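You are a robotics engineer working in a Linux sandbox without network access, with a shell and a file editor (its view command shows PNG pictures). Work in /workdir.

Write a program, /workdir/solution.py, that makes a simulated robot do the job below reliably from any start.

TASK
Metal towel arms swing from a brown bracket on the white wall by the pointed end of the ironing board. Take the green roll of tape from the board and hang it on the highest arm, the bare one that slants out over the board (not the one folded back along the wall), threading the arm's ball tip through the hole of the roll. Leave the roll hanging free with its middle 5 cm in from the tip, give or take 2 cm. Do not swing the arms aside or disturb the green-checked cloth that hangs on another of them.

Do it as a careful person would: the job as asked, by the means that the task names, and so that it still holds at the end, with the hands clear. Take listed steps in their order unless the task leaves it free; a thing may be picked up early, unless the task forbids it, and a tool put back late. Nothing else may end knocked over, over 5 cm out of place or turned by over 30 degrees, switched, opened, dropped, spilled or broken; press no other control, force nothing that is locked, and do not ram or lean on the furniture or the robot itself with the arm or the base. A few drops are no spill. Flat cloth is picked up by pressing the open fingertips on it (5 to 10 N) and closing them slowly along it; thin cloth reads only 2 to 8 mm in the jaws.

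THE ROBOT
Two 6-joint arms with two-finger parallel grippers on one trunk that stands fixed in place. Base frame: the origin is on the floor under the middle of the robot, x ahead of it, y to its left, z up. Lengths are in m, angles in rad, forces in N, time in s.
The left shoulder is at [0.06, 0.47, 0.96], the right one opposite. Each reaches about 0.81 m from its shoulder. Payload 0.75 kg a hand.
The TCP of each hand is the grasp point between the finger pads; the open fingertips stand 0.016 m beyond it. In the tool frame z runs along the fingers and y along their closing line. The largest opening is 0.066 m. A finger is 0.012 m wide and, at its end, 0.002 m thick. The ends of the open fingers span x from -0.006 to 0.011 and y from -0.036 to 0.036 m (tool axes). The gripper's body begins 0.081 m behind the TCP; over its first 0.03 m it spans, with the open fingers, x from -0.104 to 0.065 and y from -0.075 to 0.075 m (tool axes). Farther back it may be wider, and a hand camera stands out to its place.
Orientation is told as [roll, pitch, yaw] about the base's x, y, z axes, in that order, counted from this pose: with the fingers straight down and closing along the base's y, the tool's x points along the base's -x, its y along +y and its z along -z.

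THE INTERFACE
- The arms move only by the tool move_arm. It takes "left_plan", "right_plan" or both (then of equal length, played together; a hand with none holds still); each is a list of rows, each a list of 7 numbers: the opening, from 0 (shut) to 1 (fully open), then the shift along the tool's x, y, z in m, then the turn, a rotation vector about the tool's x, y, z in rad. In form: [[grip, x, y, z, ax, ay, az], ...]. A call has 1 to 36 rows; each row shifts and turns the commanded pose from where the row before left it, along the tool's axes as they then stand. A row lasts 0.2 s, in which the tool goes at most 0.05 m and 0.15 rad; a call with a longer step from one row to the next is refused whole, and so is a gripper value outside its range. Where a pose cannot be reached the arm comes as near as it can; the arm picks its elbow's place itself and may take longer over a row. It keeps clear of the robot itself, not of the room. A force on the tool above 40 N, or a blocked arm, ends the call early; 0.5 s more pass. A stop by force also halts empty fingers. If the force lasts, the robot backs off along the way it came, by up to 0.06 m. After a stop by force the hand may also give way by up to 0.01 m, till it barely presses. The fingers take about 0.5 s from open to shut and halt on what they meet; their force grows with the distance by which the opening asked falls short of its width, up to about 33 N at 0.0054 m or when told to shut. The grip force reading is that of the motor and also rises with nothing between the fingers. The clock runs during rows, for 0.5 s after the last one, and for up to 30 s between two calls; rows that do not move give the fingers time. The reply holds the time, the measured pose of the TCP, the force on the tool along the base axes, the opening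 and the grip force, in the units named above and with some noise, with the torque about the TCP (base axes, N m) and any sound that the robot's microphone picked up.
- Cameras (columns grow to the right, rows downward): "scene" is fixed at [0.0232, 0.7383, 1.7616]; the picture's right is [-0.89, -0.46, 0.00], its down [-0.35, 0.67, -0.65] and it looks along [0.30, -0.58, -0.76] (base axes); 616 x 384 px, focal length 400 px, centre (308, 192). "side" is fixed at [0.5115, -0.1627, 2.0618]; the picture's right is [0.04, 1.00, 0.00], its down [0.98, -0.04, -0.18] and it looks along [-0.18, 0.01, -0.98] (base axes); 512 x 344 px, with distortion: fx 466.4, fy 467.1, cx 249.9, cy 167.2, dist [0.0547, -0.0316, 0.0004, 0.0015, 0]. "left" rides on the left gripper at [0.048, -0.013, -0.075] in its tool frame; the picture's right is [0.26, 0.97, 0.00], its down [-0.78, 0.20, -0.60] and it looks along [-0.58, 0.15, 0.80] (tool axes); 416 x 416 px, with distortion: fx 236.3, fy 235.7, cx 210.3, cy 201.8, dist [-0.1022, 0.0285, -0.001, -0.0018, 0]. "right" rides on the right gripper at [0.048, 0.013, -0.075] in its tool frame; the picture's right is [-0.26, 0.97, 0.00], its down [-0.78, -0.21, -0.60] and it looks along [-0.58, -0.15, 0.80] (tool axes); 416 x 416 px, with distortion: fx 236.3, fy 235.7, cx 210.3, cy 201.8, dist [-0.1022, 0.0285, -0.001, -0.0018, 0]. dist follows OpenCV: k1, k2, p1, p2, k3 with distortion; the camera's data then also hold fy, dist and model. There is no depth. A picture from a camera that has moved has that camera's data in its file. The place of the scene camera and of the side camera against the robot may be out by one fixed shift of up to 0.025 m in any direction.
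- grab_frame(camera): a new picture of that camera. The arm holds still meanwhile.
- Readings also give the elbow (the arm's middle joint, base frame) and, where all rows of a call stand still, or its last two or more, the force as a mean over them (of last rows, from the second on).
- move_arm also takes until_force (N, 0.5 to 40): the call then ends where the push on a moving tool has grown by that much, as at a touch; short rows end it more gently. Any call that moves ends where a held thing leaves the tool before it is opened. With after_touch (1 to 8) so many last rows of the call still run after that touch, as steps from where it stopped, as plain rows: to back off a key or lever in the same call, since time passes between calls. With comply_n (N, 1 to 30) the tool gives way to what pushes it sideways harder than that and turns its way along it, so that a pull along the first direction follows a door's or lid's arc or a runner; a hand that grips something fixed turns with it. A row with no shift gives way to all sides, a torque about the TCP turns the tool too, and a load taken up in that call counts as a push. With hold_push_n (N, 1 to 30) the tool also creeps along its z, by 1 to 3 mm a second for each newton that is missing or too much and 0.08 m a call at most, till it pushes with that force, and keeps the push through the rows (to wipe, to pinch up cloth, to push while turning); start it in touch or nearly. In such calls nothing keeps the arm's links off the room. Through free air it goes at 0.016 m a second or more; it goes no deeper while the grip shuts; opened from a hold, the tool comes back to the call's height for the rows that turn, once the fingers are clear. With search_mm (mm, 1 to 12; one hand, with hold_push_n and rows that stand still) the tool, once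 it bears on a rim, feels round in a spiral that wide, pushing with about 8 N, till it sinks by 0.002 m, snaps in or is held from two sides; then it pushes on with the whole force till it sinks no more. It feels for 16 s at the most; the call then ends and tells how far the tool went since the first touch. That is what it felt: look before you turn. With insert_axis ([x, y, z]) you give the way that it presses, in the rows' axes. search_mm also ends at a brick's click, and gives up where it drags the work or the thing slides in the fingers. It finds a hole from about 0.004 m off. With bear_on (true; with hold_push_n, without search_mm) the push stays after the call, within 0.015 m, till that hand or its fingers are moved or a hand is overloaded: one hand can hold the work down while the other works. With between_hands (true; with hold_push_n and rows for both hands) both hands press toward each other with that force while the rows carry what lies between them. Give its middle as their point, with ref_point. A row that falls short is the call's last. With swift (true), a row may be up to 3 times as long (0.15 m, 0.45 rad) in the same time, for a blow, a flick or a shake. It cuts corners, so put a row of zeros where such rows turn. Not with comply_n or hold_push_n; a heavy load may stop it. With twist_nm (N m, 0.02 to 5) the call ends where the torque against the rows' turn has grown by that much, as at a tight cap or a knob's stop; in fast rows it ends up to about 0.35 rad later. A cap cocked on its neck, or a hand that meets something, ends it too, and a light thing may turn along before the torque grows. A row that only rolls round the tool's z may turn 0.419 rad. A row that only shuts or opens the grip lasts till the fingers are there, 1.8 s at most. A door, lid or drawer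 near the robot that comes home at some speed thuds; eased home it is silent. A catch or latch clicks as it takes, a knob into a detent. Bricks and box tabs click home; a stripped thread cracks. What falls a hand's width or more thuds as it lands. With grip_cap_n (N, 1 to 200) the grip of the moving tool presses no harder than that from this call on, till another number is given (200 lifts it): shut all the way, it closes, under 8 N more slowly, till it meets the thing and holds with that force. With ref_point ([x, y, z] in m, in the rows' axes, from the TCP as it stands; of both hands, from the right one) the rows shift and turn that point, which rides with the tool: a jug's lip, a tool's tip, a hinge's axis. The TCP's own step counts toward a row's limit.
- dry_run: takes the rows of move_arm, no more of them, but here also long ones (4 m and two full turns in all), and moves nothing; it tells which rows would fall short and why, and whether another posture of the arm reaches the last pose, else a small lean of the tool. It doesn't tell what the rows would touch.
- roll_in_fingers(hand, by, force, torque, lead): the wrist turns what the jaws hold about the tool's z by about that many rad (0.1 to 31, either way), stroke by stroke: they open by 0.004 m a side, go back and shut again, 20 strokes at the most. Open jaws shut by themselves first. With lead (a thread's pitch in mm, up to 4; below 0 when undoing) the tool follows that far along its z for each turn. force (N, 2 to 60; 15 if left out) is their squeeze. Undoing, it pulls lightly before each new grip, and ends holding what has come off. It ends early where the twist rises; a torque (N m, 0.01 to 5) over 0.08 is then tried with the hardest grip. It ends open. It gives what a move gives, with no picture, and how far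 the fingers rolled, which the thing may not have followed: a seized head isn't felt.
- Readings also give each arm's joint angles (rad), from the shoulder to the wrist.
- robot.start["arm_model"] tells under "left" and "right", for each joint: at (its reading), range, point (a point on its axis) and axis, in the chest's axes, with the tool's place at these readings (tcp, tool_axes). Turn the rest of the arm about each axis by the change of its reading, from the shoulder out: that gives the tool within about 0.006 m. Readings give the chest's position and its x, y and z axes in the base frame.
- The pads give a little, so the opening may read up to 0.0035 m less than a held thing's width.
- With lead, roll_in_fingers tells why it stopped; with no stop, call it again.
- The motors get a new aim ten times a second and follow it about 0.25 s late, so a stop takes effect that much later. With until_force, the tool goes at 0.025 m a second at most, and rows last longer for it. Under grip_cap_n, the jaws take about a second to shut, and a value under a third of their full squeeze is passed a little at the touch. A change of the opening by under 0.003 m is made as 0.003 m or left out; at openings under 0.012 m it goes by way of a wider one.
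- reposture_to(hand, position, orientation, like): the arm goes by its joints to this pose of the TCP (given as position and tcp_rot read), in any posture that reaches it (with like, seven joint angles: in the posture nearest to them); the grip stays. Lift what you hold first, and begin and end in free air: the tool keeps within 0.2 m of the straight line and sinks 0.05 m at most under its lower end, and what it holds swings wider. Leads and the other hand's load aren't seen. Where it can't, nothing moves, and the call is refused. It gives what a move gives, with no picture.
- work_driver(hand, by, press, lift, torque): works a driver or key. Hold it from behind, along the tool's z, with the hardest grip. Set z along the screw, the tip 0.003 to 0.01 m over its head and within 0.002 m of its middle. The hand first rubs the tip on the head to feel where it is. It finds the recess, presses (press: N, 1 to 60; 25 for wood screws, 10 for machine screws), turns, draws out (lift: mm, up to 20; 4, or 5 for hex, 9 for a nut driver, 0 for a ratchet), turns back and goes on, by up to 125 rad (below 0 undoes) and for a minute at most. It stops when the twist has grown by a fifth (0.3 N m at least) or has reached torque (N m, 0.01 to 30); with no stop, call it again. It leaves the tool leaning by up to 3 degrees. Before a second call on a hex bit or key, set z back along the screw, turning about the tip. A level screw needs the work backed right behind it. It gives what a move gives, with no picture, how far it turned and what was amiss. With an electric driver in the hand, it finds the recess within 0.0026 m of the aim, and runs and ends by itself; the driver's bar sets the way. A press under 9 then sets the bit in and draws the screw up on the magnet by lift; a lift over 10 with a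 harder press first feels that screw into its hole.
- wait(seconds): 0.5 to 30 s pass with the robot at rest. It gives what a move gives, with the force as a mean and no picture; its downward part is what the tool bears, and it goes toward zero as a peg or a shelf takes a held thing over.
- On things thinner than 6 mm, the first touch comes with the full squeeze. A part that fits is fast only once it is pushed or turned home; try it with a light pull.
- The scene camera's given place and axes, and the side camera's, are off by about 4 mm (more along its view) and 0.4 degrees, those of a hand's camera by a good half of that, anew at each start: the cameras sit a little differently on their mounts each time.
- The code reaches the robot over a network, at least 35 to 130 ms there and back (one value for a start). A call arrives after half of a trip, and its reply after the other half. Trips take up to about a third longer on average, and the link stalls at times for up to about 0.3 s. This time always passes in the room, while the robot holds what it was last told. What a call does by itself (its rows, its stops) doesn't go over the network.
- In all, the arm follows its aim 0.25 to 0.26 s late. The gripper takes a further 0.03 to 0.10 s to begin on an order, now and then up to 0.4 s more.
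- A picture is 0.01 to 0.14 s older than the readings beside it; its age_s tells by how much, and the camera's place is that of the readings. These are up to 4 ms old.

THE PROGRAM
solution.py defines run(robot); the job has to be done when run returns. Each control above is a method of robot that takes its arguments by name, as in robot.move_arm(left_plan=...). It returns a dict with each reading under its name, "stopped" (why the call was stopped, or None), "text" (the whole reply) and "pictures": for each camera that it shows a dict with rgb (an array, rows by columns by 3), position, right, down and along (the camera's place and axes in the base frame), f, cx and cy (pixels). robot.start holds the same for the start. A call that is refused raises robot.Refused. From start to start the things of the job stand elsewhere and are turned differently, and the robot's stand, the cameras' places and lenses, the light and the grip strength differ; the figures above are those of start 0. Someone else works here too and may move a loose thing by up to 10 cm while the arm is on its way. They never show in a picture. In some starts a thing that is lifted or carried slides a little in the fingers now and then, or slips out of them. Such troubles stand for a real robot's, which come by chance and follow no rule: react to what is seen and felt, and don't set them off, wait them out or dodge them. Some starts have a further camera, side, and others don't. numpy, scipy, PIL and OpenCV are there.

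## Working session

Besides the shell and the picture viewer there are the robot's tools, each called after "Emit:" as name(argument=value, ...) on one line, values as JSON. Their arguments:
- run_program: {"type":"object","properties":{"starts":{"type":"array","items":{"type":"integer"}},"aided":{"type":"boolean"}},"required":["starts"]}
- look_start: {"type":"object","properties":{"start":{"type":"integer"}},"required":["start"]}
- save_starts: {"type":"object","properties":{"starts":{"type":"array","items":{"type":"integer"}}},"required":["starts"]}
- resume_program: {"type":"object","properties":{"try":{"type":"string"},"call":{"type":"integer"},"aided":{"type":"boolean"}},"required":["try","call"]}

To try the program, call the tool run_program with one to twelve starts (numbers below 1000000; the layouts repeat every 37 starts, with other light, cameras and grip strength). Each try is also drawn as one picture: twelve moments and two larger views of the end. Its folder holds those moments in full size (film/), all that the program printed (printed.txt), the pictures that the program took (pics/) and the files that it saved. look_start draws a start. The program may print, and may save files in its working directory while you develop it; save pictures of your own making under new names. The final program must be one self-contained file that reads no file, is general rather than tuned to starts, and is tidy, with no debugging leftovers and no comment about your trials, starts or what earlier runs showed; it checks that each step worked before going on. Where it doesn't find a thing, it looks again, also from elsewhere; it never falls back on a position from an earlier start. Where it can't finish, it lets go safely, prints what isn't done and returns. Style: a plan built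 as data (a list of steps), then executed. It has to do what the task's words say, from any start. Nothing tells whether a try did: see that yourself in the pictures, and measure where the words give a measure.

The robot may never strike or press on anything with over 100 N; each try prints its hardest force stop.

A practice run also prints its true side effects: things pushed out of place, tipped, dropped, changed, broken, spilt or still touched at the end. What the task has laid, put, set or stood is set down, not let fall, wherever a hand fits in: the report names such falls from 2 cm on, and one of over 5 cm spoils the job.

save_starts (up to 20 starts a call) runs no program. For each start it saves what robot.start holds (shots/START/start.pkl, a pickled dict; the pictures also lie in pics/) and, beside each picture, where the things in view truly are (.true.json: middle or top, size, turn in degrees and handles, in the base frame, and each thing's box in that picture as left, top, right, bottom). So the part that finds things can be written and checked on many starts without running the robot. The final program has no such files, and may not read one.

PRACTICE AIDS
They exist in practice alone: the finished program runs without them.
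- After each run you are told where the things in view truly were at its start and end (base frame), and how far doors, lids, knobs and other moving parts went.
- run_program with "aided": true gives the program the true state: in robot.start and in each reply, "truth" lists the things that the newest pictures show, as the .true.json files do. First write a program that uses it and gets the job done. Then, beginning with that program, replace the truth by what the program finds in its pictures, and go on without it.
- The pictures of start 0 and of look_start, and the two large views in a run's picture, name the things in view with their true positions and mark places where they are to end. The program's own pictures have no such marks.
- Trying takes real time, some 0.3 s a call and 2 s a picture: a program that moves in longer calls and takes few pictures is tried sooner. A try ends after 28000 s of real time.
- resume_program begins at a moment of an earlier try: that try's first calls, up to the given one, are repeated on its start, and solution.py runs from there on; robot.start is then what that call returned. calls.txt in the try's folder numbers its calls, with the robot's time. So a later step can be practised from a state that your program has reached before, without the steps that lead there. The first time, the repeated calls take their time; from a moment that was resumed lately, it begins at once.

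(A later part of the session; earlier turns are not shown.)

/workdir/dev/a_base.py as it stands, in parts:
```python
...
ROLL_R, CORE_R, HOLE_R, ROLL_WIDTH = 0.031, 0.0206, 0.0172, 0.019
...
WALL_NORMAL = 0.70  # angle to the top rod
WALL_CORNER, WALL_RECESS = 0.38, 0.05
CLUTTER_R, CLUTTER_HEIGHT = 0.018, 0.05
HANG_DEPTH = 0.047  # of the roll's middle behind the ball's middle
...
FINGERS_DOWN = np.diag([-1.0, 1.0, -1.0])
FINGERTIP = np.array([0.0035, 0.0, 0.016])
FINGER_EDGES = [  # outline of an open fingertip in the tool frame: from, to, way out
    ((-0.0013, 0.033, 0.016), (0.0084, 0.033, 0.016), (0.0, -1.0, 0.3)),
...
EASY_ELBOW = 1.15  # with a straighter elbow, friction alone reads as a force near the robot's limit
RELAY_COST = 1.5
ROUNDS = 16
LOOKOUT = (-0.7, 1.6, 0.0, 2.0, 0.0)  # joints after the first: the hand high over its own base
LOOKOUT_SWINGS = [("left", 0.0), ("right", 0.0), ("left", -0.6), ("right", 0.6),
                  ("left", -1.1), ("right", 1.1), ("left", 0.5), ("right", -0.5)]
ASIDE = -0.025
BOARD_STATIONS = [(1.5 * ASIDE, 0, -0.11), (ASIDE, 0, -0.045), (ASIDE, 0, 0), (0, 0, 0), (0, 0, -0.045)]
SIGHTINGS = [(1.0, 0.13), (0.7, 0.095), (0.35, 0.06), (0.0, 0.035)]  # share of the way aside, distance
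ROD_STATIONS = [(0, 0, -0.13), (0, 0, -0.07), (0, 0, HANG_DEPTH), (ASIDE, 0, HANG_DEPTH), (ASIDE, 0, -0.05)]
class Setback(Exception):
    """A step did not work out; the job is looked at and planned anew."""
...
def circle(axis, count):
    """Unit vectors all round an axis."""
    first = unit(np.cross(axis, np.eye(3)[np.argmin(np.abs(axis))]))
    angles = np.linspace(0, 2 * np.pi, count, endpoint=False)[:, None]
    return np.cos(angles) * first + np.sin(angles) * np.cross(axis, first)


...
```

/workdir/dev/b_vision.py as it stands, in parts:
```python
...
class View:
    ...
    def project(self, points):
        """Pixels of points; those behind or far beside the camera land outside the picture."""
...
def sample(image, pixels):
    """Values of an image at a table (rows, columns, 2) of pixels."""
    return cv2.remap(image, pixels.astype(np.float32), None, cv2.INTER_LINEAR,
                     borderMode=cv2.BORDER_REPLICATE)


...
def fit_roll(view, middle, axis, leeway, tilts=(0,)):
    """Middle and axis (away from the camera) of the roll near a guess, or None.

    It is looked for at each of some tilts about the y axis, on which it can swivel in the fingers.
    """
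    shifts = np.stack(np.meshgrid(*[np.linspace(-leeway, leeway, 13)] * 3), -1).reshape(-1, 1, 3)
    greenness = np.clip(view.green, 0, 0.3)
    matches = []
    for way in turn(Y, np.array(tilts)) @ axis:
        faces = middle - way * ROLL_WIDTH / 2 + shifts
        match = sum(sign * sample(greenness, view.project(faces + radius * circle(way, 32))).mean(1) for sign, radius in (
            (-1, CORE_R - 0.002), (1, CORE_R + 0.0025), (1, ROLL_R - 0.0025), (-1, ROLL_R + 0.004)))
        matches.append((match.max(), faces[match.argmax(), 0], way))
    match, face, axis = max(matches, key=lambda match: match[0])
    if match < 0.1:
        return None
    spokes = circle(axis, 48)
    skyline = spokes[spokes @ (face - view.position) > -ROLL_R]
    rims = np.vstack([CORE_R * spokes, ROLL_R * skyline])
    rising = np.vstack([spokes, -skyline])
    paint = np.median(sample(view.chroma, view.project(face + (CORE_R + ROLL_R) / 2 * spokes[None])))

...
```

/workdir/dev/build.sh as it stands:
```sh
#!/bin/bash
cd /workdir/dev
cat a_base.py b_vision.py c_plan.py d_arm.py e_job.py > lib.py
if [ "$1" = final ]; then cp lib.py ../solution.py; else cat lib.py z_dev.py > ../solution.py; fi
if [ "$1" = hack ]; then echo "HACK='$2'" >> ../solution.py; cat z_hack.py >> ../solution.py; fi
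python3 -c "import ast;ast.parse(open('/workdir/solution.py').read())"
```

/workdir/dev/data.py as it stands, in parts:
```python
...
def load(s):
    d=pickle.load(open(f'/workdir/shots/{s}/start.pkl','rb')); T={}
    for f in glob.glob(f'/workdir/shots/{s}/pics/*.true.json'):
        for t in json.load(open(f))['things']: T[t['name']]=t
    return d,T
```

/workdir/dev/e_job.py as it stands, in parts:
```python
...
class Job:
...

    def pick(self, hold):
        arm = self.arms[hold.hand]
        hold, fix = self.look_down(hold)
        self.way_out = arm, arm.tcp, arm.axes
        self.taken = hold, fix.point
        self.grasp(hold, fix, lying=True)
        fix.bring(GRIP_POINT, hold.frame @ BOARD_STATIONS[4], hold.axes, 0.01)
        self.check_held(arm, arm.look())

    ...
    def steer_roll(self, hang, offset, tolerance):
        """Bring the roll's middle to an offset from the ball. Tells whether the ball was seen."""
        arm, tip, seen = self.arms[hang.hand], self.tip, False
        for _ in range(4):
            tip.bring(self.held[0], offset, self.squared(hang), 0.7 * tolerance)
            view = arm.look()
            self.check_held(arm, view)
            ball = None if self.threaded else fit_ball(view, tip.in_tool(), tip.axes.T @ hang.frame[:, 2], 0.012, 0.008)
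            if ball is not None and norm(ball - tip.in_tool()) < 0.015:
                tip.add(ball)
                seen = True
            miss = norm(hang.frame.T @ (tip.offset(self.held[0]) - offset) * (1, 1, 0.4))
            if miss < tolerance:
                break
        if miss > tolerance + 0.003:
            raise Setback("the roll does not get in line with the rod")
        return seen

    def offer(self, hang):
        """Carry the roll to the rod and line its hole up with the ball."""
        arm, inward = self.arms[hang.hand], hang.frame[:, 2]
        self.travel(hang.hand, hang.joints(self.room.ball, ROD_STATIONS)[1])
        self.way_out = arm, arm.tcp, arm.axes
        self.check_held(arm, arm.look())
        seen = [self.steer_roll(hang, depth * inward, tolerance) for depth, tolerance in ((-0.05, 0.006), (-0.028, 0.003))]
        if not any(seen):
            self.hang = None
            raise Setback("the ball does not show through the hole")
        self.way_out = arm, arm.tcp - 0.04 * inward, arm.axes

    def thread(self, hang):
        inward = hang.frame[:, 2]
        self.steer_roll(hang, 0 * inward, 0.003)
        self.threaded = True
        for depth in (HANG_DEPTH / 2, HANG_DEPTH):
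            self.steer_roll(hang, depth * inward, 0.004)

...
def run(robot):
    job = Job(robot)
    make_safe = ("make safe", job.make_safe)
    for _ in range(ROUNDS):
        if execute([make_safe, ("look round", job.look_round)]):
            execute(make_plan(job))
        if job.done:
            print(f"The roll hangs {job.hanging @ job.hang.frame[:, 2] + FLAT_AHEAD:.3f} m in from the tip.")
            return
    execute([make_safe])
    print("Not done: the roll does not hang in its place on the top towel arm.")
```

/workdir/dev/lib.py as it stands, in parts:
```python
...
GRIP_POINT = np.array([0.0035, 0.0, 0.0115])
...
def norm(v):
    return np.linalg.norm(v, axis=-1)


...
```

```bash
cd /workdir/dev; python3 - <<'E'
import glob,pickle,numpy as np
from lib import *
np.set_printoptions(precision=1,suppress=True)
for d in sorted(glob.glob('/workdir/runs/00[89]*')+glob.glob('/workdir/runs/01*')):
    try: F=pickle.load(open(d+'/fits.pkl','rb'))
    except OSError: continue
    for kind,n,p,A,a,o in F:
        if kind=='fit_roll' and a[2]==0.015:
            if o is None: print(d[14:],n,None)
            elif norm(o[0]-a[0])>0.002 or norm(np.cross(a[1],o[1]))>0.07: print(d[14:],n,(o[0]-a[0])*1e3,np.degrees(np.cross(a[1],o[1])),'now',(o[0]-GRIP_POINT)*1e3)
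E
python3 -m pyflakes lib.py 2>&1 | head; python3 - <<'E'
import re
s=open('/workdir/dev/lib.py').read()
for n in sorted(set(re.findall(r'\b[A-Z][A-Z_]+\b',s))|set(re.findall(r'def (\w+)',s))):
    if len(re.findall(r'\b'+n+r'\b',s))<2: print('once:',n)
print(max(map(len,s.split('\n'))),len(s.split('\n')))
for i,l in enumerate(s.split('\n')):
    if len(l)>120: print(i,len(l),l)
E
```

```text
008_start106 29 [3.  0.2 1.7] [-0.3 -0.5 -0.1] now [3.2 0.4 2.6]
008_start108 27 [-1.5 -1.2  3.5] [ 0.4 -0.7  0.2] now [-1.1  0.2  3.7]
008_start115 40 [-0.3  0.   2. ] [-0.3 -0.7 -0.1] now [0.  0.3 2.8]
009_start102 47 [0.1 2.2 0.3] [-0.2  0.4 -0.1] now [0.  0.4 0.6]
009_start102 49 [-1.7 -0.1  3.2] [0.1 2.7 0.1] now [-1.7  0.4  3.8]
009_start102 85 [ 0.2  2.  -0.1] [-0.4 -0.  -0.2] now [ 0.   0.4 -1.2]
009_start110 85 [-1.2  0.1  2.4] [0.7 1.  0.1] now [-0.4  0.4  2.2]
010_start108 50 [-0.7 -0.   3.5] [0.2 3.2 0.1] now [-0.8  0.2  3.9]
010_start110 48 [-0.2  2.  -0.1] [ 0.1 -1.1  0. ] now [ 0.1  0.4 -0.8]
012_start159 61 [3.2 0.1 1.2] [0.7 0.3 0.5] now [4.7 0.4 1.1]
012_start208 78 [-2.4 -0.1  2.4] [-0.4 -0.9 -0.1] now [-1.7 -0.2  2.6]
python3.13: No module named pyflakes
once: BORDER_REPLICATE
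once: FINGERTIP
once: INTER_LINEAR
once: MORPH_CLOSE
once: TCP
once: run
123 1189
414 122         match = sum(sign * sample(greenness, view.project(faces + radius * circle(way, 32))).mean(1) for sign, radius in (
1061 123         seen = [self.steer_roll(hang, depth * inward, tolerance) for depth, tolerance in ((-0.05, 0.006), (-0.028, 0.003))]
```

```bash
cd /workdir/dev; python3 - <<'E'
def edit(f,*pairs):
    s=open(f).read()
    for a,b in pairs:
        assert s.count(a)==1,(f,a,s.count(a)); s=s.replace(a,b)
    open(f,'w').write(s)
edit('a_base.py',("FINGERTIP = np.array([0.0035, 0.0, 0.016])\n",""),
 ("RELAY_COST = 1.5\nROUNDS = 10\n".replace("10","16"),"RELAY_COST = 1.5  # merit that laying the roll down on the way has to gain\nROUNDS = 16  # of looking, planning and doing\n"),
 ("ASIDE = -0.025\n","ASIDE = -0.025  # where the open fingers pass the roll with room to spare\n"),
 ("WALL_CORNER, WALL_RECESS = 0.38, 0.05\n","WALL_CORNER, WALL_RECESS = 0.38, 0.05  # how far from the hinge the wall steps back, and by how much\n"))
edit('b_vision.py',('''        match = sum(sign * sample(greenness, view.project(faces + radius * circle(way, 32))).mean(1) for sign, radius in (
            (-1, CORE_R - 0.002), (1, CORE_R + 0.0025), (1, ROLL_R - 0.0025), (-1, ROLL_R + 0.004)))
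''','''        match = sum(sign * sample(greenness, view.project(faces + radius * circle(way, 32))).mean(1)
                    for sign, radius in rings)
'''),('''    matches = []
''','''    rings = (-1, CORE_R - 0.002), (1, CORE_R + 0.0025), (1, ROLL_R - 0.0025), (-1, ROLL_R + 0.004)
    matches = []
'''),("max(matches, key=lambda match: match[0])","max(matches, key=lambda option: option[0])"))
edit('e_job.py',('''        seen = [self.steer_roll(hang, depth * inward, tolerance) for depth, tolerance in ((-0.05, 0.006), (-0.028, 0.003))]
''','''        seen = [self.steer_roll(hang, -0.05 * inward, 0.006), self.steer_roll(hang, -0.028 * inward, 0.003)]
'''),('''        self.way_out = arm, arm.tcp - 0.04 * inward, arm.axes
''',''),('''            raise Setback("the roll does not get in line with the rod")
''','''            raise Setback("the roll does not get in line with the rod")
        self.way_out = arm, arm.tcp - offset + hang.frame @ ROD_STATIONS[1], arm.axes
'''),('''    def pick(self, hold):
''','''    def pick(self, hold):
        """Take the roll from the board and see that it has come along."""
'''),('''    def thread(self, hang):
''','''    def thread(self, hang):
        """Pass the roll over the ball and along the rod, clear of both."""
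'''),('''    print("Not done: the roll does not hang in its place on the top towel arm.")
''','''    if any(arm.holding for arm in job.arms.values()):
        print("Not done: the roll is not hung; it is still held, as it could not be laid down safely.")
    elif job.threaded:
        print("Not done: the roll was left on the top towel arm, but not seen to hang 5 cm in from the tip.")
    else:
        print("Not done: the roll does not hang on the top towel arm.")
'''))
E
./build.sh final; sed -n 1,72p ../solution.py; sed -n '/^def make_plan/,$p' ../solution.py; python3 -W error -c "import sys; sys.path.insert(0,'/workdir'); import solution"; grep -n '#' ../solution.py | sed -n '20,80p' | cut -c1-140
```

```text
"""Take the green roll of tape from the ironing board and hang it on the top towel arm.

The fixed cameras give the rough places of the roll and the rack. The roll is gripped across
its outside, which leaves the hole free, with the hand leaning so that its camera looks through
the hole. All close work is steered by that camera, since the arms' readings are degrees off.
"""
from copy import copy
from dataclasses import dataclass, field

import cv2
import numpy as np
from scipy.ndimage import gaussian_filter1d
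from scipy.optimize import least_squares
from scipy.spatial.distance import cdist
from scipy.spatial.transform import Rotation

X, Y, Z = np.eye(3)
HANDS = ("left", "right")
OTHER = {"left": "right", "right": "left"}

# Sizes of the things (m, rad).
BOARD_Z = 0.879
ROLL_R, CORE_R, HOLE_R, ROLL_WIDTH = 0.031, 0.0206, 0.0172, 0.019
BALL_R, ROD_R, ROD_LENGTH = 0.0084, 0.006, 0.365
FLAT_R, FLAT_AHEAD = 0.0045, 0.007  # the ball's flat end
RODS = [(1.07, 0.0), (0.98, -0.70), (1.04, 1.31), (1.01, 1.19)]  # height, angle to the top one
CLOTH_SPAN, CLOTH_DROPS = (0.08, 0.31), (0.03, 0.09, 0.15)  # on the last of the rods
WALL_NORMAL = 0.70  # angle to the top rod
WALL_CORNER, WALL_RECESS = 0.38, 0.05  # how far from the hinge the wall steps back, and by how much
CLUTTER_R, CLUTTER_HEIGHT = 0.018, 0.05
HANG_DEPTH = 0.047  # of the roll's middle behind the ball's middle

# The robot.
SHOULDER = {"left": np.array([0.06, 0.47, 0.96]), "right": np.array([0.06, -0.47, 0.96])}
JOINT_SIGN = {"left": np.array([-1, 1, 1, -1, 1, -1]), "right": np.ones(6)}
UPPER_ARM, FOREARM, HAND_LENGTH, ELBOW_OFFSET = 0.3059, 0.3, 0.2, 0.197
JOINT_LOW = np.array([-3.0, -1.75, 0.36, -3.02, 0.12, -3.02])
JOINT_HIGH = np.array([3.0, 1.2, 3.0, 3.02, 2.18, 3.02])
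MAST, MAST_R = np.array([-0.21, 0.0]), 0.04
FINGERS_DOWN = np.diag([-1.0, 1.0, -1.0])
FINGER_EDGES = [  # outline of an open fingertip in the tool frame: from, to, way out
    ((-0.0013, 0.033, 0.016), (0.0084, 0.033, 0.016), (0.0, -1.0, 0.3)),
    ((-0.0013, 0.033, 0.016), (-0.006, 0.033, -0.009), (-1.0, -1.0, 0.0)),
    ((0.0084, 0.035, 0.016), (0.0129, 0.042, -0.004), (1.0, 0.0, 0.5)),
]
FINGER_BALLS = np.array([(0.003, side * y, z, r) for side in (-1, 1) for y, z, r in (
    (0.035, 0.008, 0.008), (0.040, -0.012, 0.012), (0.047, -0.035, 0.017))])
HAND_BALLS = np.array([  # x, y, z, radius in the tool frame
    (0.0, -0.053, -0.065, 0.022), (0.0, 0.053, -0.065, 0.022), (0.0, -0.045, -0.105, 0.035),
    (0.0, 0.045, -0.105, 0.035), (0.05, 0.0, -0.088, 0.022), (-0.085, 0.0, -0.118, 0.031),
    (-0.04, 0.0, -0.125, 0.03), (0.0, 0.0, -0.15, 0.04), (0.0, 0.0, -0.2, 0.045)])
ROLL_BALL = np.array([(0.0, 0.0, 0.012, 0.033)])

# The ways of the hand. Stations are places of the grip point, from the roll or from the ball.
GRIP_POINT = np.array([0.0035, 0.0, 0.0115])
LEANS, BEST_LEAN = np.radians([14, 22, 30, 37]), np.radians(25)
GRIP_FORCE = 20
EASY_ELBOW = 1.15  # with a straighter elbow, friction alone reads as a force near the robot's limit
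RELAY_COST = 1.5  # merit that laying the roll down on the way has to gain
ROUNDS = 16  # of looking, planning and doing
LOOKOUT = (-0.7, 1.6, 0.0, 2.0, 0.0)  # joints after the first: the hand high over its own base
LOOKOUT_SWINGS = [("left", 0.0), ("right", 0.0), ("left", -0.6), ("right", 0.6),
                  ("left", -1.1), ("right", 1.1), ("left", 0.5), ("right", -0.5)]
ASIDE = -0.025  # where the open fingers pass the roll with room to spare
BOARD_STATIONS = [(1.5 * ASIDE, 0, -0.11), (ASIDE, 0, -0.045), (ASIDE, 0, 0), (0, 0, 0), (0, 0, -0.045)]
SIGHTINGS = [(1.0, 0.13), (0.7, 0.095), (0.35, 0.06), (0.0, 0.035)]  # share of the way aside, distance
ROD_STATIONS = [(0, 0, -0.13), (0, 0, -0.07), (0, 0, HANG_DEPTH), (ASIDE, 0, HANG_DEPTH), (ASIDE, 0, -0.05)]


class Setback(Exception):
    """A step did not work out; the job is looked at and planned anew."""

def make_plan(job):
    """The steps, each as words, action and arguments, that lead on from what is known now."""
    def last_steps(hang):
        return [("let the roll hang", job.release, hang),
                ("check the roll", job.inspect, hang),
                ("draw the hand back", job.withdraw, hang)]

    room, hang = job.room, job.hang
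    search = [("look from elsewhere", job.look_elsewhere)]
    if job.threaded and job.hanging is None:
        return last_steps(hang)[1:]
    if job.threaded:
        return [("shift the roll", job.take_again, hang), *last_steps(hang)]
    if room.hinge is None or room.roll is None:
        print("The rack or the roll is not in sight.")
        return search

    hangs = [best_on_rod(room, hand, lean) for hand in job.free_hands for lean in LEANS]
    if hang:
        hangs.append((room.merit(hang.hand, hang.joints(room.ball, ROD_STATIONS), at_rod=True) + 0.6, hang))
    hangs = [option for option in hangs if option[0] > -np.inf]
    merit, pick, hang = best_holds(room, hangs, room.roll)
    relay_merit, relay_pick, lay, spot = best_relay(room, job.free_hands, hangs)
    if relay_merit > merit:
        path = [relay_pick.joints(room.roll, BOARD_STATIONS), lay.joints(spot, BOARD_STATIONS)]
        return [("make way", job.make_way, lay.hand, path),
                ("pick up the roll", job.pick, relay_pick),
                ("lay the roll within better reach", job.lay_down, lay, spot)]
    if merit == -np.inf:
        print("No hand can bring the roll to the rod from where it is seen.")
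        return search
    at_rod, at_board = hang.joints(room.ball, ROD_STATIONS), pick.joints(room.roll, BOARD_STATIONS)
    return [("make way", job.make_way, hang.hand, [at_rod[0], at_board, at_rod[1:]]),
            *[("sight the tip", job.sight_tip, hang)] * (hang is not job.hang),
            ("pick up the roll", job.pick, pick),
            ("line the roll up", job.offer, hang),
            ("thread the tip through", job.thread, hang),
            *last_steps(hang)]


def execute(plan):
    """Do steps in their order, up to the first that does not work. Tells whether all did."""
    for words, action, *arguments in plan:
        try:
            action(*arguments)
        except Setback as setback:
            print(f"Could not {words}: {setback}.")
            return False
    return True


def run(robot):
    job = Job(robot)
    make_safe = ("make safe", job.make_safe)
    for _ in range(ROUNDS):
        if execute([make_safe, ("look round", job.look_round)]):
            execute(make_plan(job))
        if job.done:
            print(f"The roll hangs {job.hanging @ job.hang.frame[:, 2] + FLAT_AHEAD:.3f} m in from the tip.")
            return
    execute([make_safe])
    if any(arm.holding for arm in job.arms.values()):
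        print("Not done: the roll is not hung; it is still held, as it could not be laid down safely.")
    elif job.threaded:
        print("Not done: the roll was left on the top towel arm, but not seen to hang 5 cm in from the tip.")
    else:
        print("Not done: the roll does not hang on the top towel arm.")
165:# ---------------------------------------------------------------- pictures
478:# ---------------------------------------------------------------- planning
654:# ---------------------------------------------------------------- moving
681:        self.aim = None  # the joint angles commanded
682:        self.ways = np.zeros(6)  # in which each joint last turned
683:        self.learnt = np.zeros((2, 6))  # further lead for each way
842:# ---------------------------------------------------------------- the steps
853:        self.hang = None  # the hold in which the ball was sighted
854:        self.tip = None  # the fix of the ball in that hold
855:        self.taken = None  # the hold in which the roll left the board, and from where
856:        self.held = None  # middle and axis of the gripped roll in the tool frame
857:        self.way_out = None  # an arm at close work, and the pose to which it can draw back
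858:        self.threaded = False  # the roll may be on the rod
859:        self.hanging = None  # where it was seen to hang, from the ball
1127:# ---------------------------------------------------------------- the plan
```

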